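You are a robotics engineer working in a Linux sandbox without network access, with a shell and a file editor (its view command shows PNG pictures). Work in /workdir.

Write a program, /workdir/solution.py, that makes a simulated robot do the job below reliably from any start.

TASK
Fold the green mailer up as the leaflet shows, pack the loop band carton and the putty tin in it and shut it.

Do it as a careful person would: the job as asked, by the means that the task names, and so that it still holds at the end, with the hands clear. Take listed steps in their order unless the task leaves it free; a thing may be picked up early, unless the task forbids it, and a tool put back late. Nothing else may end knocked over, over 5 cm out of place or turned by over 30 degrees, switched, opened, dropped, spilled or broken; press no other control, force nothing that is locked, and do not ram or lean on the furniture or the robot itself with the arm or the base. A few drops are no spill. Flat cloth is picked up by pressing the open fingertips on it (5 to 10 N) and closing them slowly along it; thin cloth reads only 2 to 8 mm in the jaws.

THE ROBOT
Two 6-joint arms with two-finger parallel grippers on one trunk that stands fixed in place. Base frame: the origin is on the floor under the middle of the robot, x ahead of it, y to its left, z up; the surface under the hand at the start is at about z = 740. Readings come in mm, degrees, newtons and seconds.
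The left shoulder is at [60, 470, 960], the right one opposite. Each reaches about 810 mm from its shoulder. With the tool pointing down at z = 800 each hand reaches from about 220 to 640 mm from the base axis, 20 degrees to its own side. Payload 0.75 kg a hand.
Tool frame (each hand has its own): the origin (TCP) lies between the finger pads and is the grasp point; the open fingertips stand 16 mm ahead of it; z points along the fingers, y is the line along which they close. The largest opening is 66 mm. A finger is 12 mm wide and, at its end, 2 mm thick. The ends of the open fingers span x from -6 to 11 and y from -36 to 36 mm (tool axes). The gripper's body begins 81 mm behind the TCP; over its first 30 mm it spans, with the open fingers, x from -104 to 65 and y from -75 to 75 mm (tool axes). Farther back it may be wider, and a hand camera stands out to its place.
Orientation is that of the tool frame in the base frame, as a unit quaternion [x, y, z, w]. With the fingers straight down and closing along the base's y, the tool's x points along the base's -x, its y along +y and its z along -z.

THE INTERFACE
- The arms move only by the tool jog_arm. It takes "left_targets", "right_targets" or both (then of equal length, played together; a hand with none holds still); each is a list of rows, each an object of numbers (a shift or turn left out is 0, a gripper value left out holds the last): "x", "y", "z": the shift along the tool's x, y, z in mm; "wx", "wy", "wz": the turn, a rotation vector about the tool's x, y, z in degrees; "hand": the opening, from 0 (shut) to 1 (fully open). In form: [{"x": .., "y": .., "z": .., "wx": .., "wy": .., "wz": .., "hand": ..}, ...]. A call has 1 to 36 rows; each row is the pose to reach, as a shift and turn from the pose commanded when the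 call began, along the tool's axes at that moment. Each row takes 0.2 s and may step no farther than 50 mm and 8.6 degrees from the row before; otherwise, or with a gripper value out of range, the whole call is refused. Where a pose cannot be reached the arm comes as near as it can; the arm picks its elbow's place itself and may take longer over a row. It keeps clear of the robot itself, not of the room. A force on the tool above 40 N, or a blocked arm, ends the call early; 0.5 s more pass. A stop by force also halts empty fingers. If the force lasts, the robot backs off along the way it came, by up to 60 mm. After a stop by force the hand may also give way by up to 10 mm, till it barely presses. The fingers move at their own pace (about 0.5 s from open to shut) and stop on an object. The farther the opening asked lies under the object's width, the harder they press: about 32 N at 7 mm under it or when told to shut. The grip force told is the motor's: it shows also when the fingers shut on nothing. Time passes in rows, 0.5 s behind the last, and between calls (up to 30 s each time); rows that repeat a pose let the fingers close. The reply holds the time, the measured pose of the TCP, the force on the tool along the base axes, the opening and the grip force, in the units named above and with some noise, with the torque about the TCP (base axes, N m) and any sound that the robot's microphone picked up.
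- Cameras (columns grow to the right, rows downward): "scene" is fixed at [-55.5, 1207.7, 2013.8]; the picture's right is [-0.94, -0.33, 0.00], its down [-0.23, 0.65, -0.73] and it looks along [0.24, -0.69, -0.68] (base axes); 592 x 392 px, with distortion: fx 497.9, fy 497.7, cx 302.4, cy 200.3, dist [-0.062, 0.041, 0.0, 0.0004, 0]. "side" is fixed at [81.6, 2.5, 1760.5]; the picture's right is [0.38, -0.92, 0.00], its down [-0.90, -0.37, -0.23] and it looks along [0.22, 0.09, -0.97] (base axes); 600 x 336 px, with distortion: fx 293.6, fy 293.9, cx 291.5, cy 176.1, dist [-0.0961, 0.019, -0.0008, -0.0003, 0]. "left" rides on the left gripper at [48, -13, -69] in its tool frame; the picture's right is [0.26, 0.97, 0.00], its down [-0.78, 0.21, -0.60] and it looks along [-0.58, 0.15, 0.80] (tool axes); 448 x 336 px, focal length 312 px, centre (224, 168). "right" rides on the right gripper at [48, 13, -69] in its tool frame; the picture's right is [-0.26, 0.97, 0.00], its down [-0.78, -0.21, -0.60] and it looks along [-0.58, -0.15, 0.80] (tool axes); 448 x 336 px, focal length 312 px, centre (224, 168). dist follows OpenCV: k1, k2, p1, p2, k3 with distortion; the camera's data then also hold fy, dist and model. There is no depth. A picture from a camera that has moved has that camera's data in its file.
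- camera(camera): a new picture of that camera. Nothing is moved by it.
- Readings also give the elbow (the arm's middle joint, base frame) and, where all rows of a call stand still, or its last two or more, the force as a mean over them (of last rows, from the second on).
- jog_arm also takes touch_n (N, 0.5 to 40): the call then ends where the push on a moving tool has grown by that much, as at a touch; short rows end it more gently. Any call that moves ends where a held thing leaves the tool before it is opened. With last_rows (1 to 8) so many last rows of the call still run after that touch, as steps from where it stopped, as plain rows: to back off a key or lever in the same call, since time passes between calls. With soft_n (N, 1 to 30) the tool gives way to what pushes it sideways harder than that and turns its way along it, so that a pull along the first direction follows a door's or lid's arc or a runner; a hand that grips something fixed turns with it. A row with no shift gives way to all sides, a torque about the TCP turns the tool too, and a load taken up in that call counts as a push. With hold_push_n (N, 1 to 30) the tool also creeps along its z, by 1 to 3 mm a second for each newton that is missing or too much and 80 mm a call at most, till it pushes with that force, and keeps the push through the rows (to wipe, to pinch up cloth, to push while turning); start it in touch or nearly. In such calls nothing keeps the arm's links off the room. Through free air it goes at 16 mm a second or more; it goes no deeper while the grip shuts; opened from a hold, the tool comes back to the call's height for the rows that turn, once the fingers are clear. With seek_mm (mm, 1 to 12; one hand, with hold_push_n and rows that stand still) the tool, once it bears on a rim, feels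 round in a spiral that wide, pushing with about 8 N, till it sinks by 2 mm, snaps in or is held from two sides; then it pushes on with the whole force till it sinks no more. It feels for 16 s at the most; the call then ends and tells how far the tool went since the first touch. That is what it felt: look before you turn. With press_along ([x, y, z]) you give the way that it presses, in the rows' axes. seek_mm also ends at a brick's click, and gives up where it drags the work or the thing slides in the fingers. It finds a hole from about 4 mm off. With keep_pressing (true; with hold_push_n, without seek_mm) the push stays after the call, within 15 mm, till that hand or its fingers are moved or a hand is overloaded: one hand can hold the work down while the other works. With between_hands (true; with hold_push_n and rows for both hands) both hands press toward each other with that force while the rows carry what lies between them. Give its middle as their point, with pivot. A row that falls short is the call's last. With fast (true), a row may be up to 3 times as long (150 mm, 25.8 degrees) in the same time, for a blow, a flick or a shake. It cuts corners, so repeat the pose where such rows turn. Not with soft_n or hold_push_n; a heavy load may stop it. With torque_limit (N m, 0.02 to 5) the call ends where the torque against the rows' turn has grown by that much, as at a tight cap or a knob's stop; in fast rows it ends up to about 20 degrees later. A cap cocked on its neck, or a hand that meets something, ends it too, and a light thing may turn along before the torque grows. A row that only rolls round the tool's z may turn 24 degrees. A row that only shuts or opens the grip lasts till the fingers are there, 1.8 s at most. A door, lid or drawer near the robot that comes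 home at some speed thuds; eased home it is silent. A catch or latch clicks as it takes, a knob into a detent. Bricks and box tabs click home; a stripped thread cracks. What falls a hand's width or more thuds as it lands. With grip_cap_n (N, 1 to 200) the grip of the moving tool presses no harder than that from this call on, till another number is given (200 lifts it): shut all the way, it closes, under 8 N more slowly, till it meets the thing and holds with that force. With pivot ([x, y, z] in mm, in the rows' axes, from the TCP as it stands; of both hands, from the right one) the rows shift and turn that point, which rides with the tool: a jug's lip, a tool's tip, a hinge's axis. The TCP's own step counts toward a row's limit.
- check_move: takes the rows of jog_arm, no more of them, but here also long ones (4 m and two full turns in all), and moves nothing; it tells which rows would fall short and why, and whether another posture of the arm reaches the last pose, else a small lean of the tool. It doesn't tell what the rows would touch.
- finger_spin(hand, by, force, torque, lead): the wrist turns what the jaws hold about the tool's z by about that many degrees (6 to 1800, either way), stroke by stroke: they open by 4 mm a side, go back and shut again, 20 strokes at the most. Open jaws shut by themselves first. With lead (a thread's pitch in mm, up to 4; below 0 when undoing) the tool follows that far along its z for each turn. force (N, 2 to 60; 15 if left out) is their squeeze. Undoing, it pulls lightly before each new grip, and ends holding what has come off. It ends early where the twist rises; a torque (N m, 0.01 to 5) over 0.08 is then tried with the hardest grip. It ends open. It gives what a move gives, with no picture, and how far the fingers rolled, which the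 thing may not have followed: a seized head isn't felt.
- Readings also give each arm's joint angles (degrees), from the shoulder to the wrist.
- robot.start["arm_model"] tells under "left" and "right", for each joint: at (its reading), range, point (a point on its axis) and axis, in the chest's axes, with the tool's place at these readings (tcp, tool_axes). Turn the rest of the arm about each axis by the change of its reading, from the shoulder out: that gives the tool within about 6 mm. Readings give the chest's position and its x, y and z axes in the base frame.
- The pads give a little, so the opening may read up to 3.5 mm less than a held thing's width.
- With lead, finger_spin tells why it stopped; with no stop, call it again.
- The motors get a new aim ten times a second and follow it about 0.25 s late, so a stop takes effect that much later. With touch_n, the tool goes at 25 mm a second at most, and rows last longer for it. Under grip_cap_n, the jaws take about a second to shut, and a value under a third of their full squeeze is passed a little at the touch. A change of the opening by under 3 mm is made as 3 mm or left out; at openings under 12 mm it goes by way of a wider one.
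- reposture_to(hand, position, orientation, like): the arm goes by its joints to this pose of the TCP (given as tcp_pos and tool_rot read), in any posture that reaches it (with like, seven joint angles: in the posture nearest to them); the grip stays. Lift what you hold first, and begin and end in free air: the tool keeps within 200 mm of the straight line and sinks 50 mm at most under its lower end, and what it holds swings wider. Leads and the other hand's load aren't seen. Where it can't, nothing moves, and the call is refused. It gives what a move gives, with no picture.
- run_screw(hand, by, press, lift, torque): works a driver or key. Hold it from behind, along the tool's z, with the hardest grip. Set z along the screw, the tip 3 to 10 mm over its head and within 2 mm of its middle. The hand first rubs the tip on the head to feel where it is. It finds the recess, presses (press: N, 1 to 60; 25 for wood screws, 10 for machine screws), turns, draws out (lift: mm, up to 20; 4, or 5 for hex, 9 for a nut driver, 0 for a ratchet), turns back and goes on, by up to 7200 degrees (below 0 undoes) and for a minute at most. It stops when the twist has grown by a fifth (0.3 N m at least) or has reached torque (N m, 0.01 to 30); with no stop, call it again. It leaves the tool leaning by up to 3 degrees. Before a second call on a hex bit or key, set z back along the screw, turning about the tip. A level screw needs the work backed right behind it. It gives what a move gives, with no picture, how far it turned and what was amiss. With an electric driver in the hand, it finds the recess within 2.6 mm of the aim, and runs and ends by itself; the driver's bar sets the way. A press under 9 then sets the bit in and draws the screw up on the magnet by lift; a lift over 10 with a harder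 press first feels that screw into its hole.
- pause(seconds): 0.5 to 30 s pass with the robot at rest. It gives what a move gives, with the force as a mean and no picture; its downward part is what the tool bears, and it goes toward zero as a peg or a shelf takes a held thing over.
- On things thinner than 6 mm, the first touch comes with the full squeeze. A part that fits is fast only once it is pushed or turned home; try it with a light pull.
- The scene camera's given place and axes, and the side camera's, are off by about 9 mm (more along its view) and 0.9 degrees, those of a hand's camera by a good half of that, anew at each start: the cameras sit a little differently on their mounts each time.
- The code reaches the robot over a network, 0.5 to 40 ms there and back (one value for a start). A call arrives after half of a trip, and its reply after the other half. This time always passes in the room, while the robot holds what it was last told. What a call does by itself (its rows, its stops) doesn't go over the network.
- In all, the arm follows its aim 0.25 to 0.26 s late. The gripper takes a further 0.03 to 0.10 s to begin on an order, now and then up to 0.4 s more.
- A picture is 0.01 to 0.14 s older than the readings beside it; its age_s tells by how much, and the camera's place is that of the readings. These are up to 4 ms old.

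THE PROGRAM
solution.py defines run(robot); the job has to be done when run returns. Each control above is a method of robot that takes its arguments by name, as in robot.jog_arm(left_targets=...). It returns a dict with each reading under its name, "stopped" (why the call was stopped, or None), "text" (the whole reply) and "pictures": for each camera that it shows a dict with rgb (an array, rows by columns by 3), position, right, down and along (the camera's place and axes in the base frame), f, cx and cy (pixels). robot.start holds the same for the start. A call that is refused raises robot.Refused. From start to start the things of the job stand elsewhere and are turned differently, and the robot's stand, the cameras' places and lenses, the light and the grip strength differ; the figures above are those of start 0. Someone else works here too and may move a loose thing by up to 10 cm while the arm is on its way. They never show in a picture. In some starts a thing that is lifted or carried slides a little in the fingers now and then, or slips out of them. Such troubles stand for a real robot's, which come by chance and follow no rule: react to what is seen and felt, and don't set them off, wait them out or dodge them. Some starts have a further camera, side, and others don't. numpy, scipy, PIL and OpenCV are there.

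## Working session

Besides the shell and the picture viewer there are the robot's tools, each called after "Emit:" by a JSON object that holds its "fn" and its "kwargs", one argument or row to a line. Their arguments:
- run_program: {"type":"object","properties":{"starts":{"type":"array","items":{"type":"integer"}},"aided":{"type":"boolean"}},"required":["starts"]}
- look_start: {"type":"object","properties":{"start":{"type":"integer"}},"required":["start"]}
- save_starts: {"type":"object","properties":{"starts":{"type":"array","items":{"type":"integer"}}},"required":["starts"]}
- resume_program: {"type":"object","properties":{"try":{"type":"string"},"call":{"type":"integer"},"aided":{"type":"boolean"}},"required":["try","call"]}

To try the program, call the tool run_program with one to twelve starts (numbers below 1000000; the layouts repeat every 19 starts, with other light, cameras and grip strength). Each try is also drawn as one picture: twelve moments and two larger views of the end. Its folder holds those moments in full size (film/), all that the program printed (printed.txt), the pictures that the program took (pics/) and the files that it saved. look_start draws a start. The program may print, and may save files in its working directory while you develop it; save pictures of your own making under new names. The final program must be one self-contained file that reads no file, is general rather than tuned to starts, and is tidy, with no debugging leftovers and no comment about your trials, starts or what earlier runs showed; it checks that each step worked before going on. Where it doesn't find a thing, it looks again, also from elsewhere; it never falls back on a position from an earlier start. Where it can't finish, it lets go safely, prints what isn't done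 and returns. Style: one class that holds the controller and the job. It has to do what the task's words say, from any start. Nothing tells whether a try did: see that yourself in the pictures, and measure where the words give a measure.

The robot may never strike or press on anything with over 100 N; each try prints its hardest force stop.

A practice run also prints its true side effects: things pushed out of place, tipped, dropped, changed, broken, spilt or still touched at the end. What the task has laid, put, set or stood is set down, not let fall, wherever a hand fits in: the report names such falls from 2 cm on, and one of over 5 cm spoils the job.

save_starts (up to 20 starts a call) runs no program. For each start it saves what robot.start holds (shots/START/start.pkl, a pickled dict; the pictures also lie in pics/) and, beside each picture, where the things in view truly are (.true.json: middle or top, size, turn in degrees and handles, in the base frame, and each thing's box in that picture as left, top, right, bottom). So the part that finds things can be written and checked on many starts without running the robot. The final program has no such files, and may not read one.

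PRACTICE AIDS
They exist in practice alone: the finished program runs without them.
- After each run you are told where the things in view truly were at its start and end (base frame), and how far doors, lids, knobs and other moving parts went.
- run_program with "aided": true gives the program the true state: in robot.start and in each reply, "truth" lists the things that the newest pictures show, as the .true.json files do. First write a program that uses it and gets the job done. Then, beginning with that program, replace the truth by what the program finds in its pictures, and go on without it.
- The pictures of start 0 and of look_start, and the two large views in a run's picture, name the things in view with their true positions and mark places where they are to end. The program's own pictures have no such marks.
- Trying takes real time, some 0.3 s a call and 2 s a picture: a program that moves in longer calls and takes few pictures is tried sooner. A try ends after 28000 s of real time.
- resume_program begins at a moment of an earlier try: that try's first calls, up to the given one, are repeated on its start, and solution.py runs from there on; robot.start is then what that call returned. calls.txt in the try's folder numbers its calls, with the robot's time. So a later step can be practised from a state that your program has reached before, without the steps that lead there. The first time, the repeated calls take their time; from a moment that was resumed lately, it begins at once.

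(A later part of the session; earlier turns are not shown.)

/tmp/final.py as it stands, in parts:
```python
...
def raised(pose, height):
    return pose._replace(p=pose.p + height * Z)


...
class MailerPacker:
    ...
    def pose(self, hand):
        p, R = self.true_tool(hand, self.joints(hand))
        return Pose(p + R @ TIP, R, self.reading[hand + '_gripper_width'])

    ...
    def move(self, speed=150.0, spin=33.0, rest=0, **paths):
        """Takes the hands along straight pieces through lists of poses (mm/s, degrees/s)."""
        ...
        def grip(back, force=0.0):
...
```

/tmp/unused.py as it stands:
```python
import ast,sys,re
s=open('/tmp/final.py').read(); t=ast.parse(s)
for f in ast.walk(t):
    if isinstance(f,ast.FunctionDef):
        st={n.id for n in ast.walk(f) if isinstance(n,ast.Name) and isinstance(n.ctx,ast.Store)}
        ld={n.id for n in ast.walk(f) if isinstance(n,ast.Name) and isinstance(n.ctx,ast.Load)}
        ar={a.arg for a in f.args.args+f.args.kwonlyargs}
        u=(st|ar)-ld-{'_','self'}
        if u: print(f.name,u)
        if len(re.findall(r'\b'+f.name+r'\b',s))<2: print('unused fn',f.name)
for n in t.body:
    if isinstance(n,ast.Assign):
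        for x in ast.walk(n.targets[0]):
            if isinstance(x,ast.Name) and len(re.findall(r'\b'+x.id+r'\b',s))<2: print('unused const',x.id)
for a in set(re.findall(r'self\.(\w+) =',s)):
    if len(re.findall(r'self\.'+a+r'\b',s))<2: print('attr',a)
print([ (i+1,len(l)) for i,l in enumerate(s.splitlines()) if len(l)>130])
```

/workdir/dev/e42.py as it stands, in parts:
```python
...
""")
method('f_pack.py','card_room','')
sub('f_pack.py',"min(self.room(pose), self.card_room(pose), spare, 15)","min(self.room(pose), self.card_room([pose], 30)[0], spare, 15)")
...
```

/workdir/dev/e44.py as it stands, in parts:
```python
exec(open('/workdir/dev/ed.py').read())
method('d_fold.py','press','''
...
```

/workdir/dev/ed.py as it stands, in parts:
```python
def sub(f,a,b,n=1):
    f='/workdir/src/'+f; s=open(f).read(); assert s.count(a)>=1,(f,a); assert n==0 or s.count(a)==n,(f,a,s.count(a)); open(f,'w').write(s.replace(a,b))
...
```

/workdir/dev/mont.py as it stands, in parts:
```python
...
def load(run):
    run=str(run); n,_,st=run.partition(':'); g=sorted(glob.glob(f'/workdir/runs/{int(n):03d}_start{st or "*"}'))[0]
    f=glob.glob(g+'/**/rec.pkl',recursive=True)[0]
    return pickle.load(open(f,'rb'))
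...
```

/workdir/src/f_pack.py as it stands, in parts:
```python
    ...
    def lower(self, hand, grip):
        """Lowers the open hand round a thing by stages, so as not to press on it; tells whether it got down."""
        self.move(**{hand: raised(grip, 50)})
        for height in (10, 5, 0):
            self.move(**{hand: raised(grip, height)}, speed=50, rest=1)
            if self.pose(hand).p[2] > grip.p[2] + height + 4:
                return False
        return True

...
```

```bash
cd /workdir; cut -c1-170 runs/086_start320/log.txt | grep -v "LOC\|detour"
```

```text
272 look putty tin 590.46,-258.73,740.00,0.00 0.86 T 585,-264,749 y87 t0
274 peek 589.45,-258.78,740.00,0.00 0.93 grip 590.46,-258.73,740.00,0.00 16 630.00,-215.00,740.00,0.00 T 585,-264,749 y87 t0
279 gripped 53.80 32.20
282 carried True 1.34,-0.49,3.10 T 627,-221,754 y87 t0
287 look putty tin 634.20,-216.07,740.00,0.00 0.86 T 628,-221,749 y87 t0
295 look loop band carton 235.72,360.82,740.00,-5.18 0.65 T 234,358,749 y-5 t0
297 peek 236.85,361.14,740.00,-4.88 0.80 grip 235.72,360.82,740.00,174.82 10 406.83,38.80,743.00,-1.02 T 234,358,749 y-5 t0
297 BAD 0,30
298 stress l -161,324,54 e -0.3,-0.1,0.3 F -7,4,3 g66  @399,-3,742 y-1 t0
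299 stress l -161,324,14 e 0.2,0.8,4.4 F -1,1,28 g66  @399,-3,742 y-1 t0
300 stress l -161,324,14 e 0.4,0.8,4.3 F -1,1,29 g66  @399,-3,742 y-1 t0
301 stress l -161,324,110 e 0.2,0.5,-0.3 F -1,0,-7 g66  @399,-3,742 y-1 t0
302 stress l -161,324,110 e 0.3,0.5,0.2 F 0,0,-8 g66  @399,-3,742 y-1 t0
303 stress l -275,362,267 e 1.7,1.7,-0.3 F 0,0,-6 g66  @399,-3,742 y-1 t0
304 cam left stress @399,-3,742 y-1 t0
304 look loop band carton 236.16,360.93,740.00,-5.46 0.66 T 234,358,749 y-5 t0
306 peek 236.62,360.71,740.00,-4.88 0.81 grip 236.16,360.93,740.00,174.54 10 406.83,38.80,743.00,-1.02 T 234,358,749 y-5 t0
306 BAD 10,-25
307 stress l -167,379,54 e -0.7,0.3,0.5 F -6,1,3 g66  @399,-3,742 y-1 t0
308 stress l -167,379,14 e 1.8,0.8,4.2 F -2,3,27 g65  @399,-3,742 y-1 t0
309 stress l -167,379,14 e 2.0,0.5,4.1 F -1,3,27 g65  @399,-3,742 y-1 t0
310 stress l -167,379,110 e 2.2,1.2,0.1 F -1,1,-8 g66  @399,-3,742 y-1 t0
311 stress l -167,379,110 e 2.2,1.3,0.4 F -0,0,-8 g66  @399,-3,742 y-1 t0
312 stress l -274,362,267 e 0.8,0.2,-1.9 F 1,0,-6 g66  @399,-3,742 y-1 t0
313 cam left stress @399,-3,742 y-1 t0
313 look loop band carton 236.02,360.28,740.00,-5.46 0.65 T 234,357,749 y-5 t0
315 peek 236.55,360.51,740.00,-4.88 0.81 grip 236.02,360.28,740.00,174.54 10 406.83,38.80,743.00,-1.02 T 234,357,749 y-5 t0
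320 gripped 47.90 31.20
321 slid -1.41
327 slid -1.35
328 carried True -0.98,-0.22,-1.13 T 401,35,753 y179 t0
337 look loop band carton 403.41,41.37,743.00,-1.20 0.66 T 400,37,752 y178 t0
337 packed -51.38,12.03,3.00 48.93,62.66,22.00
340 look putty tin 677.87,-204.00,740.00,0.00 0.84 T 671,-210,749 y88 t0
347 look putty tin 622.22,-220.53,740.00,0.00 0.85 T 616,-226,749 y87 t0
349 peek 620.48,-219.93,740.00,0.00 0.93 grip 622.22,-220.53,740.00,0.00 16 392.65,-31.71,743.00,-1.56 T 616,-226,749 y87 t0
354 gripped 53.80 32.20
360 carried True -0.54,0.58,-1.14 T 390,-36,754 y85 t0
369 look putty tin 403.42,-25.19,743.00,0.00 0.53 T 389,-38,752 y86 t0
371 look putty tin 393.81,-33.06,743.00,0.00 0.67 T 389,-38,752 y86 t0
371 packed -35.52,-62.68,3.00 20.48,-6.69,22.00
```

```bash
cd /workdir; cat > /tmp/e.py <<'EOF'
exec(open('dev/ed.py').read())
sub('f_pack.py','''        self.move(**{hand: raised(grip, 50)})
        for height in (10, 5, 0):
            self.move(**{hand: raised(grip, height)}, speed=50, rest=1)
            if self.pose(hand).p[2] > grip.p[2] + height + 4:
''','''        self.move(**{hand: raised(grip, 50)})
        free = self.reading[hand + '_ft_force'][2]
        for height in (10, 5, 0):
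            self.move(**{hand: raised(grip, height)}, speed=50, rest=1)
            if self.pose(hand).p[2] > grip.p[2] + height + 4 or self.reading[hand + '_ft_force'][2] > free + 18:
''')
EOF
python3 /tmp/e.py; python3 - <<'EOF'
import pickle,glob,numpy as np
D=[]
for r in sorted(glob.glob('/workdir/runs/08[13]_start*/rec.pkl')):
    rec=pickle.load(open(r,'rb'))
    for k,x in enumerate(rec[:-1]):
        if x['tag'] in('aside','packed') and 'aim' in x and 'aim' in rec[k-1]:
            for h,a in x['aim'].items():
                if a[2]>65 and a[0][2]<749 and x['reply'][h+'_gripper_width']>64 and rec[k-1]['aim'][h][0][2]>780:
                    D.append(x['reply'][h+'_ft_force'][2]-rec[k-1]['reply'][h+'_ft_force'][2])
print(len(D),np.sort(D)[[0,1,-4,-3,-2,-1]])
EOF
sh dev/go.sh; python3 dev/fake.py 5 1; python3 dev/final.py; cp solution.py /tmp/final.py; python3 /tmp/unused.py; cp solution.py dev/final_087.py; cp -r src dev/src_087
```

```text
78 [-1.1 -0.7  9.7  9.9 10.6 10.9]
calls 323 pics 60 sim s 617 cpu 51


1853 lines; longest 124
unused fn run
unused fn __init__
[]
```

Emit:
{"fn": "run_program", "kwargs": {
  "starts": [366,367,368,369,370,371,372,373,374,375,376,377],
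  "aided": false
}}

```text
start 366: the program ran to its end; ended at 854 s after 400 calls; force stops 0; side effects: none; picture: runs/087_start366/film.png
truly, at the start (base frame, mm): green mailer middle [325.0, 42.0, 741.0], turned -124.0 degrees; loop band carton middle [378.0, 310.0, 749.0], turned 173.0 degrees; green mailer inside top [328.0, 40.0, 743.0], turned -124.0 degrees; putty tin middle [369.0, -231.0, 749.0], turned 46.0 degrees; green mailer right back ear middle [333.0, -111.0, 741.0], turned to 0.0 degrees (shut 90.0, open 0.0); green mailer right lid wing middle [418.0, -153.0, 741.0], turned to 0.0 degrees (shut 90.0, open 0.0); green mailer right outer wall middle [253.0, -67.0, 741.0], turned to 0.0 degrees (shut 90.0, open 0.0); green mailer right wall top middle [233.0, -96.0, 741.0], turned to 0.0 degrees (shut 90.0, open 0.0); green mailer right inner wall middle [214.0, -124.0, 741.0], turned to 0.0 degrees (shut 90.0, open 0.0); green mailer back wall middle [402.0, -10.0, 741.0], turned to -0.0 degrees (shut 90.0, open 0.0); green mailer lid middle [478.0, -60.0, 741.0], turned to -0.0 degrees (shut 90.0, open 0.0); green mailer left inner wall middle [435.0, 208.0, 741.0], turned to 0.0 degrees (shut 90.0, open 0.0); green mailer left wall top middle [416.0, 179.0, 741.0], turned to 0.0 degrees (shut 90.0, open 0.0); green mailer left front ear middle [316.0, 194.0, 741.0], turned to -0.0 degrees (shut 90.0, open 0.0); green mailer left outer wall middle [396.0, 150.0, 741.0], turned to 0.0 degrees (shut 90.0, open 0.0); green mailer right front ear middle [180.0, -10.0, 741.0], turned to -0.0 degrees (shut 90.0, open 0.0)
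truly, at the end (base frame, mm): green mailer middle [412.0, -8.0, 741.0], turned -89.0 degrees; loop band carton middle [414.0, 29.0, 752.0], turned 1.0 degrees; green mailer inside top [416.0, -8.0, 743.0], turned -89.0 degrees; putty tin middle [403.0, -43.0, 752.0], turned 16.0 degrees; cover rail middle [480.0, 604.0, 744.0], turned 0.0 degrees; green mailer right wall top middle [413.0, -103.0, 804.0], turned to 90.6 degrees (shut 90.0, open 0.0); green mailer right front ear middle [379.0, -103.0, 772.0], turned to 89.5 degrees (shut 90.0, open 0.0); green mailer right outer wall middle [413.0, -106.0, 773.0], turned to 89.6 degrees (shut 90.0, open 0.0); green mailer left wall top middle [411.0, 88.0, 804.0], turned to 93.4 degrees (shut 90.0, open 0.0); green mailer right inner wall middle [413.0, -99.0, 773.0], turned to 88.9 degrees (shut 90.0, open 0.0); green mailer right lid wing middle [414.0, -95.0, 779.0], turned to 88.9 degrees (shut 90.0, open 0.0); green mailer right back ear middle [447.0, -102.0, 771.0], turned to 89.6 degrees (shut 90.0, open 0.0); cover rail middle [480.0, 660.0, 744.0], turned 0.0 degrees; green mailer left front ear middle [377.0, 87.0, 772.0], turned to 89.5 degrees (shut 90.0, open 0.0); green mailer left outer wall middle [411.0, 91.0, 773.0], turned to 89.6 degrees (shut 90.0, open 0.0); green mailer left inner wall middle [412.0, 84.0, 773.0], turned to 86.0 degrees (shut 90.0, open 0.0)
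truly, parts that move: green mailer right back ear turns from 90 (shut) to 0 (open) degrees: 0 at the start, -69.5 to 147 on the way, 89.6 at the end; green mailer right lid wing turns from 90 (shut) to 0 (open) degrees: 0 at the start, 0 to 93.7 on the way, 88.9 at the end; green mailer right outer wall turns from 90 (shut) to 0 (open) degrees: 0 at the start, -0.1 to 90.4 on the way, 89.6 at the end; green mailer right wall top turns from 90 (shut) to 0 (open) degrees: 0 at the start, 0 to 98.4 on the way, 90.6 at the end; green mailer right inner wall turns from 90 (shut) to 0 (open) degrees: 0 at the start, 0 to 107.9 on the way, 88.9 at the end; green mailer back wall turns from 90 (shut) to 0 (open) degrees: -0 at the start, -0.1 to 159.5 on the way, 91.1 at the end; green mailer lid turns from 90 (shut) to 0 (open) degrees: -0 at the start, -4.8 to 91.1 on the way, 91.1 at the end; green mailer left inner wall turns from 90 (shut) to 0 (open) degrees: 0 at the start, -0.1 to 110.2 on the way, 86 at the end
The mailer is folded, packed and shut.

start 367: the program ran to its end; ended at 814 s after 371 calls; force stops 0; side effects: none; picture: runs/087_start367/film.png
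truly, at the start (base frame, mm): green mailer middle [314.0, 20.0, 741.0], turned -114.0 degrees; loop band carton middle [304.0, 412.0, 749.0], turned 12.0 degrees; green mailer inside top [317.0, 18.0, 743.0], turned -114.0 degrees; putty tin middle [384.0, -285.0, 749.0], turned -138.0 degrees; green mailer right back ear middle [347.0, -130.0, 741.0], turned to 0.0 degrees (shut 90.0, open 0.0); green mailer right outer wall middle [260.0, -99.0, 741.0], turned to 0.0 degrees (shut 90.0, open 0.0); green mailer right wall top middle [246.0, -131.0, 741.0], turned to 0.0 degrees (shut 90.0, open 0.0); green mailer back wall middle [399.0, -19.0, 741.0], turned to -0.0 degrees (shut 90.0, open 0.0); green mailer right lid wing middle [437.0, -157.0, 741.0], turned to 0.0 degrees (shut 90.0, open 0.0); green mailer right inner wall middle [232.0, -162.0, 741.0], turned to 0.0 degrees (shut 90.0, open 0.0); green mailer left inner wall middle [395.0, 201.0, 741.0], turned to 0.0 degrees (shut 90.0, open 0.0); green mailer left wall top middle [381.0, 170.0, 741.0], turned to 0.0 degrees (shut 90.0, open 0.0); green mailer lid middle [482.0, -56.0, 741.0], turned to -0.0 degrees (shut 90.0, open 0.0); green mailer left front ear middle [280.0, 169.0, 741.0], turned to -0.0 degrees (shut 90.0, open 0.0); green mailer left outer wall middle [367.0, 138.0, 741.0], turned to 0.0 degrees (shut 90.0, open 0.0); green mailer right front ear middle [180.0, -54.0, 741.0], turned to -0.0 degrees (shut 90.0, open 0.0)
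truly, at the end (base frame, mm): green mailer middle [407.0, -8.0, 741.0], turned -92.0 degrees; loop band carton middle [410.0, 28.0, 752.0], turned 178.0 degrees; green mailer inside top [411.0, -8.0, 743.0], turned -92.0 degrees; putty tin middle [397.0, -44.0, 752.0], turned -111.0 degrees; thumb nut middle [400.0, 475.0, 747.0], turned 180.0 degrees; thumb nut middle [460.0, 475.0, 747.0], turned 180.0 degrees; thumb nut middle [400.0, 535.0, 747.0], turned 180.0 degrees; thumb nut middle [460.0, 535.0, 747.0], turned 180.0 degrees; cover rail middle [430.0, 604.0, 744.0], turned 0.0 degrees; green mailer right wall top middle [403.0, -103.0, 804.0], turned to 93.8 degrees (shut 90.0, open 0.0); cover rail middle [430.0, 660.0, 744.0], turned 0.0 degrees; green mailer right outer wall middle [403.0, -107.0, 773.0], turned to 89.6 degrees (shut 90.0, open 0.0); green mailer right front ear middle [369.0, -102.0, 772.0], turned to 89.5 degrees (shut 90.0, open 0.0); green mailer left wall top middle [411.0, 87.0, 804.0], turned to 94.9 degrees (shut 90.0, open 0.0); green mailer right lid wing middle [404.0, -96.0, 779.0], turned to 88.9 degrees (shut 90.0, open 0.0); green mailer right inner wall middle [403.0, -100.0, 773.0], turned to 85.7 degrees (shut 90.0, open 0.0)
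truly, parts that move: green mailer right back ear turns from 90 (shut) to 0 (open) degrees: 0 at the start, -66.3 to 148.7 on the way, 89.6 at the end; green mailer right outer wall turns from 90 (shut) to 0 (open) degrees: 0 at the start, -0.1 to 90.4 on the way, 89.6 at the end; green mailer right wall top turns from 90 (shut) to 0 (open) degrees: 0 at the start, 0 to 98.3 on the way, 93.8 at the end; green mailer back wall turns from 90 (shut) to 0 (open) degrees: -0 at the start, -0 to 158.5 on the way, 90.9 at the end; green mailer right lid wing turns from 90 (shut) to 0 (open) degrees: 0 at the start, 0 to 93.4 on the way, 88.9 at the end; green mailer right inner wall turns from 90 (shut) to 0 (open) degrees: 0 at the start, 0 to 110.2 on the way, 85.7 at the end; green mailer left inner wall turns from 90 (shut) to 0 (open) degrees: 0 at the start, -0.1 to 108.3 on the way, 85.5 at the end; green mailer left wall top turns from 90 (shut) to 0 (open) degrees: 0 at the start, -0.1 to 98.4 on the way, 94.9 at the end
The mailer is folded, packed and shut.

start 368: the program ran to its end; ended at 840 s after 393 calls; force stops 0; side effects: none; picture: runs/087_start368/film.png
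truly, at the start (base frame, mm): green mailer middle [256.0, 30.0, 741.0], turned -66.0 degrees; loop band carton middle [317.0, 348.0, 749.0], turned 154.0 degrees; green mailer inside top [260.0, 32.0, 743.0], turned -66.0 degrees; putty tin middle [349.0, -255.0, 749.0], turned 149.0 degrees; green mailer right outer wall middle [310.0, -89.0, 741.0], turned to 0.0 degrees (shut 90.0, open 0.0); green mailer right wall top middle [324.0, -120.0, 741.0], turned to 0.0 degrees (shut 90.0, open 0.0); green mailer right inner wall middle [338.0, -152.0, 741.0], turned to 0.0 degrees (shut 90.0, open 0.0); green mailer right back ear middle [390.0, -44.0, 741.0], turned to 0.0 degrees (shut 90.0, open 0.0); green mailer right front ear middle [223.0, -119.0, 741.0], turned to -0.0 degrees (shut 90.0, open 0.0); green mailer left lid wing middle [380.0, 207.0, 741.0], turned to 0.0 degrees (shut 90.0, open 0.0); green mailer left back ear middle [289.0, 179.0, 741.0], turned to 0.0 degrees (shut 90.0, open 0.0); green mailer back wall middle [341.0, 68.0, 741.0], turned to -0.0 degrees (shut 90.0, open 0.0); green mailer right lid wing middle [470.0, 6.0, 741.0], turned to 0.0 degrees (shut 90.0, open 0.0); green mailer front wall middle [172.0, -8.0, 741.0], turned to 0.0 degrees (shut 90.0, open 0.0); green mailer lid middle [424.0, 106.0, 741.0], turned to -0.0 degrees (shut 90.0, open 0.0); green mailer left wall top middle [188.0, 180.0, 741.0], turned to 0.0 degrees (shut 90.0, open 0.0)
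truly, at the end (base frame, mm): green mailer middle [395.0, -3.0, 741.0], turned -92.0 degrees; loop band carton middle [399.0, 34.0, 752.0], turned -3.0 degrees; green mailer inside top [399.0, -3.0, 743.0], turned -92.0 degrees; putty tin middle [382.0, -36.0, 752.0], turned 147.0 degrees; thumb nut middle [400.0, 425.0, 747.0], turned -180.0 degrees; thumb nut middle [400.0, 485.0, 747.0], turned -180.0 degrees; thumb nut middle [460.0, 425.0, 747.0], turned -180.0 degrees; cover rail middle [430.0, 554.0, 744.0], turned 0.0 degrees; cover rail middle [430.0, 610.0, 744.0], turned 0.0 degrees; green mailer right wall top middle [391.0, -98.0, 804.0], turned to 90.8 degrees (shut 90.0, open 0.0); green mailer left wall top middle [399.0, 92.0, 804.0], turned to 91.8 degrees (shut 90.0, open 0.0); green mailer right outer wall middle [391.0, -101.0, 773.0], turned to 89.6 degrees (shut 90.0, open 0.0); green mailer right front ear middle [357.0, -96.0, 772.0], turned to 89.5 degrees (shut 90.0, open 0.0); green mailer left outer wall middle [399.0, 96.0, 773.0], turned to 89.6 degrees (shut 90.0, open 0.0); green mailer right inner wall middle [391.0, -94.0, 773.0], turned to 88.8 degrees (shut 90.0, open 0.0); green mailer right lid wing middle [392.0, -90.0, 779.0], turned to 88.7 degrees (shut 90.0, open 0.0)
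truly, parts that move: green mailer right outer wall turns from 90 (shut) to 0 (open) degrees: 0 at the start, -0.1 to 90.4 on the way, 89.6 at the end; green mailer right wall top turns from 90 (shut) to 0 (open) degrees: 0 at the start, 0 to 98.2 on the way, 90.8 at the end; green mailer right inner wall turns from 90 (shut) to 0 (open) degrees: 0 at the start, 0 to 110.9 on the way, 88.8 at the end; green mailer right back ear turns from 90 (shut) to 0 (open) degrees: 0 at the start, -60.9 to 148.2 on the way, 89.6 at the end; green mailer right front ear turns from 90 (shut) to 0 (open) degrees: -0 at the start, -67.8 to 141.3 on the way, 89.5 at the end; green mailer left lid wing turns from 90 (shut) to 0 (open) degrees: 0 at the start, -28.5 to 93.9 on the way, 89 at the end; green mailer left back ear turns from 90 (shut) to 0 (open) degrees: 0 at the start, -60.9 to 140.9 on the way, 89.6 at the end; green mailer back wall turns from 90 (shut) to 0 (open) degrees: -0 at the start, -0 to 156.8 on the way, 91.1 at the end
The mailer is folded, packed and shut.

start 369: the program ran to its end; ended at 882 s after 418 calls; force stops 0; side effects: none; picture: runs/087_start369/film.png
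truly, at the start (base frame, mm): green mailer middle [327.0, 32.0, 741.0], turned -64.0 degrees; loop band carton middle [442.0, 305.0, 749.0], turned 152.0 degrees; green mailer inside top [330.0, 34.0, 743.0], turned -64.0 degrees; putty tin middle [386.0, -280.0, 749.0], turned 50.0 degrees; green mailer right front ear middle [298.0, -118.0, 741.0], turned to -0.0 degrees (shut 90.0, open 0.0); green mailer right wall top middle [399.0, -116.0, 741.0], turned to 0.0 degrees (shut 90.0, open 0.0); green mailer right outer wall middle [383.0, -85.0, 741.0], turned to 0.0 degrees (shut 90.0, open 0.0); green mailer right inner wall middle [414.0, -147.0, 741.0], turned to 0.0 degrees (shut 90.0, open 0.0); green mailer left back ear middle [355.0, 182.0, 741.0], turned to 0.0 degrees (shut 90.0, open 0.0); green mailer front wall middle [243.0, -8.0, 741.0], turned to 0.0 degrees (shut 90.0, open 0.0); green mailer left lid wing middle [445.0, 213.0, 741.0], turned to 0.0 degrees (shut 90.0, open 0.0); green mailer right back ear middle [463.0, -38.0, 741.0], turned to 0.0 degrees (shut 90.0, open 0.0); green mailer left outer wall middle [270.0, 149.0, 741.0], turned to 0.0 degrees (shut 90.0, open 0.0); green mailer left wall top middle [254.0, 181.0, 741.0], turned to 0.0 degrees (shut 90.0, open 0.0); green mailer left inner wall middle [239.0, 211.0, 741.0], turned to 0.0 degrees (shut 90.0, open 0.0); green mailer back wall middle [410.0, 73.0, 741.0], turned to -0.0 degrees (shut 90.0, open 0.0)
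truly, at the end (base frame, mm): green mailer middle [410.0, -9.0, 741.0], turned -90.0 degrees; loop band carton middle [413.0, 27.0, 752.0], turned 0.0 degrees; green mailer inside top [414.0, -9.0, 743.0], turned -90.0 degrees; putty tin middle [402.0, -44.0, 752.0], turned 81.0 degrees; thumb nut middle [450.0, 425.0, 747.0], turned 180.0 degrees; thumb nut middle [450.0, 485.0, 747.0], turned 180.0 degrees; thumb nut middle [510.0, 425.0, 747.0], turned 180.0 degrees; thumb nut middle [510.0, 485.0, 747.0], turned 180.0 degrees; cover rail middle [480.0, 554.0, 744.0], turned 0.0 degrees; cover rail middle [480.0, 610.0, 744.0], turned 0.0 degrees; green mailer right wall top middle [411.0, -105.0, 805.0], turned to 89.5 degrees (shut 90.0, open 0.0); green mailer right front ear middle [377.0, -105.0, 772.0], turned to 89.5 degrees (shut 90.0, open 0.0); green mailer left wall top middle [410.0, 86.0, 805.0], turned to 90.2 degrees (shut 90.0, open 0.0); green mailer right outer wall middle [411.0, -108.0, 773.0], turned to 89.6 degrees (shut 90.0, open 0.0); green mailer right inner wall middle [411.0, -101.0, 774.0], turned to 89.9 degrees (shut 90.0, open 0.0); green mailer right lid wing middle [412.0, -97.0, 779.0], turned to 88.9 degrees (shut 90.0, open 0.0)
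truly, parts that move: green mailer right front ear turns from 90 (shut) to 0 (open) degrees: -0 at the start, -69.2 to 142 on the way, 89.5 at the end; green mailer right wall top turns from 90 (shut) to 0 (open) degrees: 0 at the start, 0 to 98.4 on the way, 89.5 at the end; green mailer right outer wall turns from 90 (shut) to 0 (open) degrees: 0 at the start, -0.1 to 90.4 on the way, 89.6 at the end; green mailer right inner wall turns from 90 (shut) to 0 (open) degrees: 0 at the start, 0 to 111.1 on the way, 89.9 at the end; green mailer left back ear turns from 90 (shut) to 0 (open) degrees: 0 at the start, -62.2 to 139.2 on the way, 89.6 at the end; green mailer front wall turns from 90 (shut) to 0 (open) degrees: 0 at the start, 0 to 158.2 on the way, 89.3 at the end; green mailer left lid wing turns from 90 (shut) to 0 (open) degrees: 0 at the start, -27.4 to 94.4 on the way, 89 at the end; green mailer right back ear turns from 90 (shut) to 0 (open) degrees: 0 at the start, -62.2 to 147.3 on the way, 89.6 at the end
The mailer is folded, packed and shut.

start 370: the program ran to its end; ended at 1055 s after 633 calls; force stops 0; side effects: none; picture: runs/087_start370/film.png
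truly, at the start (base frame, mm): green mailer middle [272.0, -114.0, 741.0], turned -96.0 degrees; loop band carton middle [331.0, 306.0, 749.0], turned -82.0 degrees; green mailer inside top [276.0, -114.0, 743.0], turned -96.0 degrees; putty tin middle [399.0, -368.0, 749.0], turned -52.0 degrees; green mailer left inner wall middle [293.0, 85.0, 741.0], turned to 0.0 degrees (shut 90.0, open 0.0); green mailer left wall top middle [289.0, 50.0, 741.0], turned to 0.0 degrees (shut 90.0, open 0.0); green mailer left outer wall middle [286.0, 16.0, 741.0], turned to 0.0 degrees (shut 90.0, open 0.0); green mailer left back ear middle [376.0, -1.0, 741.0], turned to 0.0 degrees (shut 90.0, open 0.0); green mailer right lid wing middle [445.0, -242.0, 741.0], turned to 0.0 degrees (shut 90.0, open 0.0); green mailer right back ear middle [351.0, -245.0, 741.0], turned to 0.0 degrees (shut 90.0, open 0.0); green mailer left front ear middle [194.0, 17.0, 741.0], turned to -0.0 degrees (shut 90.0, open 0.0); green mailer left lid wing middle [468.0, -23.0, 741.0], turned to 0.0 degrees (shut 90.0, open 0.0); green mailer right inner wall middle [252.0, -312.0, 741.0], turned to 0.0 degrees (shut 90.0, open 0.0); green mailer right wall top middle [255.0, -278.0, 741.0], turned to 0.0 degrees (shut 90.0, open 0.0); green mailer back wall middle [365.0, -123.0, 741.0], turned to -0.0 degrees (shut 90.0, open 0.0); green mailer right outer wall middle [259.0, -243.0, 741.0], turned to 0.0 degrees (shut 90.0, open 0.0)
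truly, at the end (base frame, mm): green mailer middle [397.0, -4.0, 741.0], turned -90.0 degrees; loop band carton middle [296.0, 421.0, 754.0], turned -1.0 degrees; green mailer inside top [401.0, -4.0, 743.0], turned -90.0 degrees; putty tin middle [591.0, -306.0, 749.0], turned -25.0 degrees; thumb nut middle [400.0, 385.0, 747.0], turned -180.0 degrees; thumb nut middle [400.0, 325.0, 747.0], turned -180.0 degrees; cover rail middle [431.0, 455.0, 744.0], turned 0.0 degrees; thumb nut middle [460.0, 385.0, 747.0], turned -180.0 degrees; thumb nut middle [460.0, 325.0, 747.0], turned -180.0 degrees; cover rail middle [430.0, 510.0, 744.0], turned 0.0 degrees; green mailer right lid wing middle [460.0, -114.0, 865.0], turned to 0.8 degrees (shut 90.0, open 0.0); green mailer left lid wing middle [462.0, 106.0, 865.0], turned to -4.1 degrees (shut 90.0, open 0.0); green mailer right wall top middle [397.0, -99.0, 805.0], turned to 88.7 degrees (shut 90.0, open 0.0); green mailer left wall top middle [397.0, 91.0, 804.0], turned to 92.1 degrees (shut 90.0, open 0.0); green mailer right outer wall middle [397.0, -102.0, 773.0], turned to 89.6 degrees (shut 90.0, open 0.0); green mailer right inner wall middle [397.0, -95.0, 774.0], turned to 90.6 degrees (shut 90.0, open 0.0)
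truly, parts that move: green mailer left inner wall turns from 90 (shut) to 0 (open) degrees: 0 at the start, 0 to 110.4 on the way, 87.2 at the end; green mailer left wall top turns from 90 (shut) to 0 (open) degrees: 0 at the start, 0 to 98.4 on the way, 92.1 at the end; green mailer left outer wall turns from 90 (shut) to 0 (open) degrees: 0 at the start, -0.1 to 90.4 on the way, 89.6 at the end; green mailer left back ear turns from 90 (shut) to 0 (open) degrees: 0 at the start, -62.7 to 139.3 on the way, 89.5 at the end; green mailer right lid wing turns from 90 (shut) to 0 (open) degrees: 0 at the start, 0 to 1.1 on the way, 0.8 at the end; green mailer right back ear turns from 90 (shut) to 0 (open) degrees: 0 at the start, -62.7 to 145.3 on the way, 89.5 at the end; green mailer left front ear turns from 90 (shut) to 0 (open) degrees: -0 at the start, -64.2 to 141.8 on the way, 89.5 at the end; green mailer left lid wing turns from 90 (shut) to 0 (open) degrees: 0 at the start, -28.7 to 45.1 on the way, -4.1 at the end
Stopped: the loop band carton is not packed. Not done: pack the carton and the tin; shut the lid; take the hands away.

start 371: the program ran to its end; ended at 859 s after 412 calls; force stops 0; side effects: none; picture: runs/087_start371/film.png
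truly, at the start (base frame, mm): green mailer middle [308.0, -12.0, 741.0], turned -76.0 degrees; loop band carton middle [435.0, 308.0, 749.0], turned 94.0 degrees; green mailer inside top [312.0, -12.0, 743.0], turned -76.0 degrees; putty tin middle [603.0, -268.0, 749.0], turned 78.0 degrees; green mailer left back ear middle [368.0, 128.0, 741.0], turned to 0.0 degrees (shut 90.0, open 0.0); green mailer left outer wall middle [277.0, 114.0, 741.0], turned to 0.0 degrees (shut 90.0, open 0.0); green mailer left wall top middle [269.0, 148.0, 741.0], turned to 0.0 degrees (shut 90.0, open 0.0); green mailer left inner wall middle [261.0, 181.0, 741.0], turned to 0.0 degrees (shut 90.0, open 0.0); green mailer back wall middle [399.0, 10.0, 741.0], turned to -0.0 degrees (shut 90.0, open 0.0); green mailer left lid wing middle [462.0, 139.0, 741.0], turned to 0.0 degrees (shut 90.0, open 0.0); green mailer left front ear middle [190.0, 85.0, 741.0], turned to -0.0 degrees (shut 90.0, open 0.0); green mailer lid middle [487.0, 32.0, 741.0], turned to -0.0 degrees (shut 90.0, open 0.0); green mailer front wall middle [218.0, -35.0, 741.0], turned to 0.0 degrees (shut 90.0, open 0.0); green mailer right back ear middle [426.0, -109.0, 741.0], turned to 0.0 degrees (shut 90.0, open 0.0); green mailer tuck flap middle [572.0, 52.0, 741.0], turned to -0.0 degrees (shut 90.0, open 0.0); green mailer right outer wall middle [339.0, -139.0, 741.0], turned to 0.0 degrees (shut 90.0, open 0.0)
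truly, at the end (base frame, mm): green mailer middle [400.0, -5.0, 741.0], turned -92.0 degrees; loop band carton middle [403.0, 30.0, 752.0], turned -2.0 degrees; green mailer inside top [404.0, -6.0, 743.0], turned -92.0 degrees; putty tin middle [390.0, -39.0, 752.0], turned 105.0 degrees; thumb nut middle [450.0, 425.0, 747.0], turned 180.0 degrees; thumb nut middle [450.0, 485.0, 747.0], turned 180.0 degrees; thumb nut middle [510.0, 425.0, 747.0], turned 180.0 degrees; thumb nut middle [510.0, 485.0, 747.0], turned 180.0 degrees; cover rail middle [480.0, 554.0, 744.0], turned 0.0 degrees; cover rail middle [480.0, 610.0, 744.0], turned 0.0 degrees; green mailer right wall top middle [396.0, -101.0, 804.0], turned to 90.8 degrees (shut 90.0, open 0.0); green mailer left wall top middle [404.0, 90.0, 804.0], turned to 90.5 degrees (shut 90.0, open 0.0); green mailer right outer wall middle [396.0, -104.0, 773.0], turned to 89.6 degrees (shut 90.0, open 0.0); green mailer right front ear middle [362.0, -99.0, 772.0], turned to 89.5 degrees (shut 90.0, open 0.0); green mailer right inner wall middle [397.0, -97.0, 773.0], turned to 88.6 degrees (shut 90.0, open 0.0); green mailer right lid wing middle [397.0, -93.0, 779.0], turned to 89.0 degrees (shut 90.0, open 0.0)
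truly, parts that move: green mailer left back ear turns from 90 (shut) to 0 (open) degrees: 0 at the start, -64.4 to 141.7 on the way, 89.6 at the end; green mailer left outer wall turns from 90 (shut) to 0 (open) degrees: 0 at the start, 0 to 90.4 on the way, 89.6 at the end; green mailer left wall top turns from 90 (shut) to 0 (open) degrees: 0 at the start, -0.1 to 98.4 on the way, 90.5 at the end; green mailer left inner wall turns from 90 (shut) to 0 (open) degrees: 0 at the start, -0.1 to 110.2 on the way, 88.8 at the end; green mailer back wall turns from 90 (shut) to 0 (open) degrees: -0 at the start, -0 to 157.9 on the way, 91.1 at the end; green mailer left lid wing turns from 90 (shut) to 0 (open) degrees: 0 at the start, -27.5 to 94.5 on the way, 89 at the end; green mailer left front ear turns from 90 (shut) to 0 (open) degrees: -0 at the start, -68.4 to 142.1 on the way, 89.5 at the end; green mailer lid turns from 90 (shut) to 0 (open) degrees: -0 at the start, -3.4 to 91.1 on the way, 91.1 at the end
The mailer is folded, packed and shut.

start 372: the program ran to its end; ended at 848 s after 402 calls; force stops 0; side effects: none; picture: runs/087_start372/film.png
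truly, at the start (base frame, mm): green mailer middle [296.0, -4.0, 741.0], turned -88.0 degrees; loop band carton middle [330.0, 305.0, 749.0], turned 8.0 degrees; green mailer inside top [300.0, -4.0, 743.0], turned -88.0 degrees; putty tin middle [463.0, -272.0, 749.0], turned -71.0 degrees; green mailer left outer wall middle [290.0, 126.0, 741.0], turned to 0.0 degrees (shut 90.0, open 0.0); green mailer left wall top middle [289.0, 161.0, 741.0], turned to 0.0 degrees (shut 90.0, open 0.0); green mailer left back ear middle [382.0, 122.0, 741.0], turned to 0.0 degrees (shut 90.0, open 0.0); green mailer left inner wall middle [287.0, 195.0, 741.0], turned to 0.0 degrees (shut 90.0, open 0.0); green mailer right wall top middle [303.0, -168.0, 741.0], turned to 0.0 degrees (shut 90.0, open 0.0); green mailer right outer wall middle [301.0, -134.0, 741.0], turned to 0.0 degrees (shut 90.0, open 0.0); green mailer right inner wall middle [304.0, -203.0, 741.0], turned to 0.0 degrees (shut 90.0, open 0.0); green mailer left front ear middle [199.0, 115.0, 741.0], turned to -0.0 degrees (shut 90.0, open 0.0); green mailer right back ear middle [393.0, -122.0, 741.0], turned to 0.0 degrees (shut 90.0, open 0.0); green mailer back wall middle [389.0, 0.0, 741.0], turned to -0.0 degrees (shut 90.0, open 0.0); green mailer right front ear middle [210.0, -130.0, 741.0], turned to -0.0 degrees (shut 90.0, open 0.0); green mailer left lid wing middle [476.0, 114.0, 741.0], turned to 0.0 degrees (shut 90.0, open 0.0)
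truly, at the end (base frame, mm): green mailer middle [397.0, -3.0, 741.0], turned -90.0 degrees; loop band carton middle [396.0, 34.0, 752.0], turned 180.0 degrees; green mailer inside top [401.0, -3.0, 743.0], turned -90.0 degrees; putty tin middle [384.0, -39.0, 752.0], turned -72.0 degrees; thumb nut middle [400.0, 375.0, 747.0], turned 180.0 degrees; thumb nut middle [400.0, 435.0, 747.0], turned 180.0 degrees; thumb nut middle [460.0, 375.0, 747.0], turned 180.0 degrees; thumb nut middle [460.0, 435.0, 747.0], turned 180.0 degrees; cover rail middle [430.0, 504.0, 744.0], turned 0.0 degrees; cover rail middle [430.0, 560.0, 744.0], turned 0.0 degrees; green mailer right wall top middle [397.0, -99.0, 804.0], turned to 90.6 degrees (shut 90.0, open 0.0); green mailer left wall top middle [397.0, 92.0, 804.0], turned to 92.6 degrees (shut 90.0, open 0.0); green mailer right outer wall middle [397.0, -102.0, 773.0], turned to 89.6 degrees (shut 90.0, open 0.0); green mailer right front ear middle [363.0, -98.0, 772.0], turned to 89.5 degrees (shut 90.0, open 0.0); green mailer right inner wall middle [397.0, -95.0, 773.0], turned to 88.9 degrees (shut 90.0, open 0.0); green mailer left front ear middle [362.0, 92.0, 772.0], turned to 89.5 degrees (shut 90.0, open 0.0)
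truly, parts that move: green mailer left outer wall turns from 90 (shut) to 0 (open) degrees: 0 at the start, 0 to 90.4 on the way, 89.6 at the end; green mailer left wall top turns from 90 (shut) to 0 (open) degrees: 0 at the start, 0 to 96.5 on the way, 92.6 at the end; green mailer left back ear turns from 90 (shut) to 0 (open) degrees: 0 at the start, -65.6 to 142.9 on the way, 89.5 at the end; green mailer left inner wall turns from 90 (shut) to 0 (open) degrees: 0 at the start, 0 to 108.7 on the way, 86.7 at the end; green mailer right wall top turns from 90 (shut) to 0 (open) degrees: 0 at the start, 0 to 98.3 on the way, 90.6 at the end; green mailer right outer wall turns from 90 (shut) to 0 (open) degrees: 0 at the start, -0.1 to 90.4 on the way, 89.6 at the end; green mailer right inner wall turns from 90 (shut) to 0 (open) degrees: 0 at the start, 0 to 110.4 on the way, 88.9 at the end; green mailer left front ear turns from 90 (shut) to 0 (open) degrees: -0 at the start, -62.7 to 142.7 on the way, 89.5 at the end
The mailer is folded, packed and shut.

start 373: the program ran to its end; ended at 832 s after 389 calls; force stops 0; side effects: none; picture: runs/087_start373/film.png
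truly, at the start (base frame, mm): green mailer middle [305.0, -42.0, 741.0], turned -105.0 degrees; loop band carton middle [244.0, 296.0, 749.0], turned -20.0 degrees; green mailer inside top [309.0, -43.0, 743.0], turned -105.0 degrees; putty tin middle [368.0, -322.0, 749.0], turned -139.0 degrees; green mailer right outer wall middle [271.0, -167.0, 741.0], turned to 0.0 degrees (shut 90.0, open 0.0); green mailer right back ear middle [362.0, -184.0, 741.0], turned to 0.0 degrees (shut 90.0, open 0.0); green mailer right wall top middle [262.0, -201.0, 741.0], turned to 0.0 degrees (shut 90.0, open 0.0); green mailer left wall top middle [348.0, 117.0, 741.0], turned to 0.0 degrees (shut 90.0, open 0.0); green mailer left outer wall middle [339.0, 84.0, 741.0], turned to 0.0 degrees (shut 90.0, open 0.0); green mailer left inner wall middle [357.0, 150.0, 741.0], turned to 0.0 degrees (shut 90.0, open 0.0); green mailer back wall middle [395.0, -66.0, 741.0], turned to -0.0 degrees (shut 90.0, open 0.0); green mailer right inner wall middle [253.0, -234.0, 741.0], turned to 0.0 degrees (shut 90.0, open 0.0); green mailer left front ear middle [249.0, 100.0, 741.0], turned to -0.0 degrees (shut 90.0, open 0.0); green mailer right front ear middle [185.0, -136.0, 741.0], turned to -0.0 degrees (shut 90.0, open 0.0); green mailer right lid wing middle [455.0, -197.0, 741.0], turned to 0.0 degrees (shut 90.0, open 0.0); green mailer left back ear middle [426.0, 52.0, 741.0], turned to 0.0 degrees (shut 90.0, open 0.0)
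truly, at the end (base frame, mm): green mailer middle [400.0, -2.0, 741.0], turned -90.0 degrees; loop band carton middle [400.0, 34.0, 752.0], turned -180.0 degrees; green mailer inside top [404.0, -2.0, 743.0], turned -90.0 degrees; putty tin middle [390.0, -36.0, 752.0], turned -110.0 degrees; thumb nut middle [400.0, 425.0, 747.0], turned -180.0 degrees; thumb nut middle [400.0, 485.0, 747.0], turned -180.0 degrees; thumb nut middle [460.0, 425.0, 747.0], turned -180.0 degrees; thumb nut middle [460.0, 485.0, 747.0], turned -180.0 degrees; cover rail middle [430.0, 554.0, 744.0], turned 0.0 degrees; cover rail middle [430.0, 610.0, 744.0], turned 0.0 degrees; green mailer right wall top middle [400.0, -97.0, 804.0], turned to 91.3 degrees (shut 90.0, open 0.0); green mailer left wall top middle [400.0, 93.0, 804.0], turned to 93.3 degrees (shut 90.0, open 0.0); green mailer right outer wall middle [400.0, -101.0, 773.0], turned to 89.6 degrees (shut 90.0, open 0.0); green mailer right front ear middle [366.0, -97.0, 772.0], turned to 89.5 degrees (shut 90.0, open 0.0); green mailer right inner wall middle [400.0, -94.0, 773.0], turned to 89.1 degrees (shut 90.0, open 0.0); green mailer right lid wing middle [400.0, -90.0, 779.0], turned to 87.9 degrees (shut 90.0, open 0.0)
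truly, parts that move: green mailer right outer wall turns from 90 (shut) to 0 (open) degrees: 0 at the start, -0.1 to 90.4 on the way, 89.6 at the end; green mailer right back ear turns from 90 (shut) to 0 (open) degrees: 0 at the start, -66.9 to 147.7 on the way, 89.6 at the end; green mailer right wall top turns from 90 (shut) to 0 (open) degrees: 0 at the start, 0 to 98.4 on the way, 91.3 at the end; green mailer left wall top turns from 90 (shut) to 0 (open) degrees: 0 at the start, 0 to 98.5 on the way, 93.3 at the end; green mailer left outer wall turns from 90 (shut) to 0 (open) degrees: 0 at the start, 0 to 90.4 on the way, 89.6 at the end; green mailer left inner wall turns from 90 (shut) to 0 (open) degrees: 0 at the start, 0 to 110.1 on the way, 86.1 at the end; green mailer back wall turns from 90 (shut) to 0 (open) degrees: -0 at the start, -0.1 to 158.7 on the way, 91.2 at the end; green mailer right inner wall turns from 90 (shut) to 0 (open) degrees: 0 at the start, 0 to 108.5 on the way, 89.1 at the end
The mailer is folded, packed and shut.

start 374: the program ran to its end; ended at 868 s after 404 calls; force stops 0; side effects: none; picture: runs/087_start374/film.png
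truly, at the start (base frame, mm): green mailer middle [306.0, 11.0, 741.0], turned -74.0 degrees; loop band carton middle [222.0, 337.0, 749.0], turned -33.0 degrees; green mailer inside top [310.0, 12.0, 743.0], turned -74.0 degrees; putty tin middle [533.0, -242.0, 749.0], turned -162.0 degrees; green mailer left lid wing middle [453.0, 169.0, 741.0], turned to 0.0 degrees (shut 90.0, open 0.0); green mailer left back ear middle [360.0, 154.0, 741.0], turned to 0.0 degrees (shut 90.0, open 0.0); thumb nut middle [460.0, 475.0, 747.0], turned 180.0 degrees; thumb nut middle [400.0, 475.0, 747.0], turned 180.0 degrees; green mailer left inner wall middle [250.0, 202.0, 741.0], turned to 0.0 degrees (shut 90.0, open 0.0); green mailer left wall top middle [260.0, 170.0, 741.0], turned to 0.0 degrees (shut 90.0, open 0.0); green mailer lid middle [483.0, 63.0, 741.0], turned to -0.0 degrees (shut 90.0, open 0.0); green mailer left outer wall middle [269.0, 136.0, 741.0], turned to 0.0 degrees (shut 90.0, open 0.0); green mailer tuck flap middle [567.0, 87.0, 741.0], turned to -0.0 degrees (shut 90.0, open 0.0); green mailer back wall middle [395.0, 37.0, 741.0], turned to -0.0 degrees (shut 90.0, open 0.0); thumb nut middle [460.0, 535.0, 747.0], turned 180.0 degrees; thumb nut middle [400.0, 535.0, 747.0], turned 180.0 degrees
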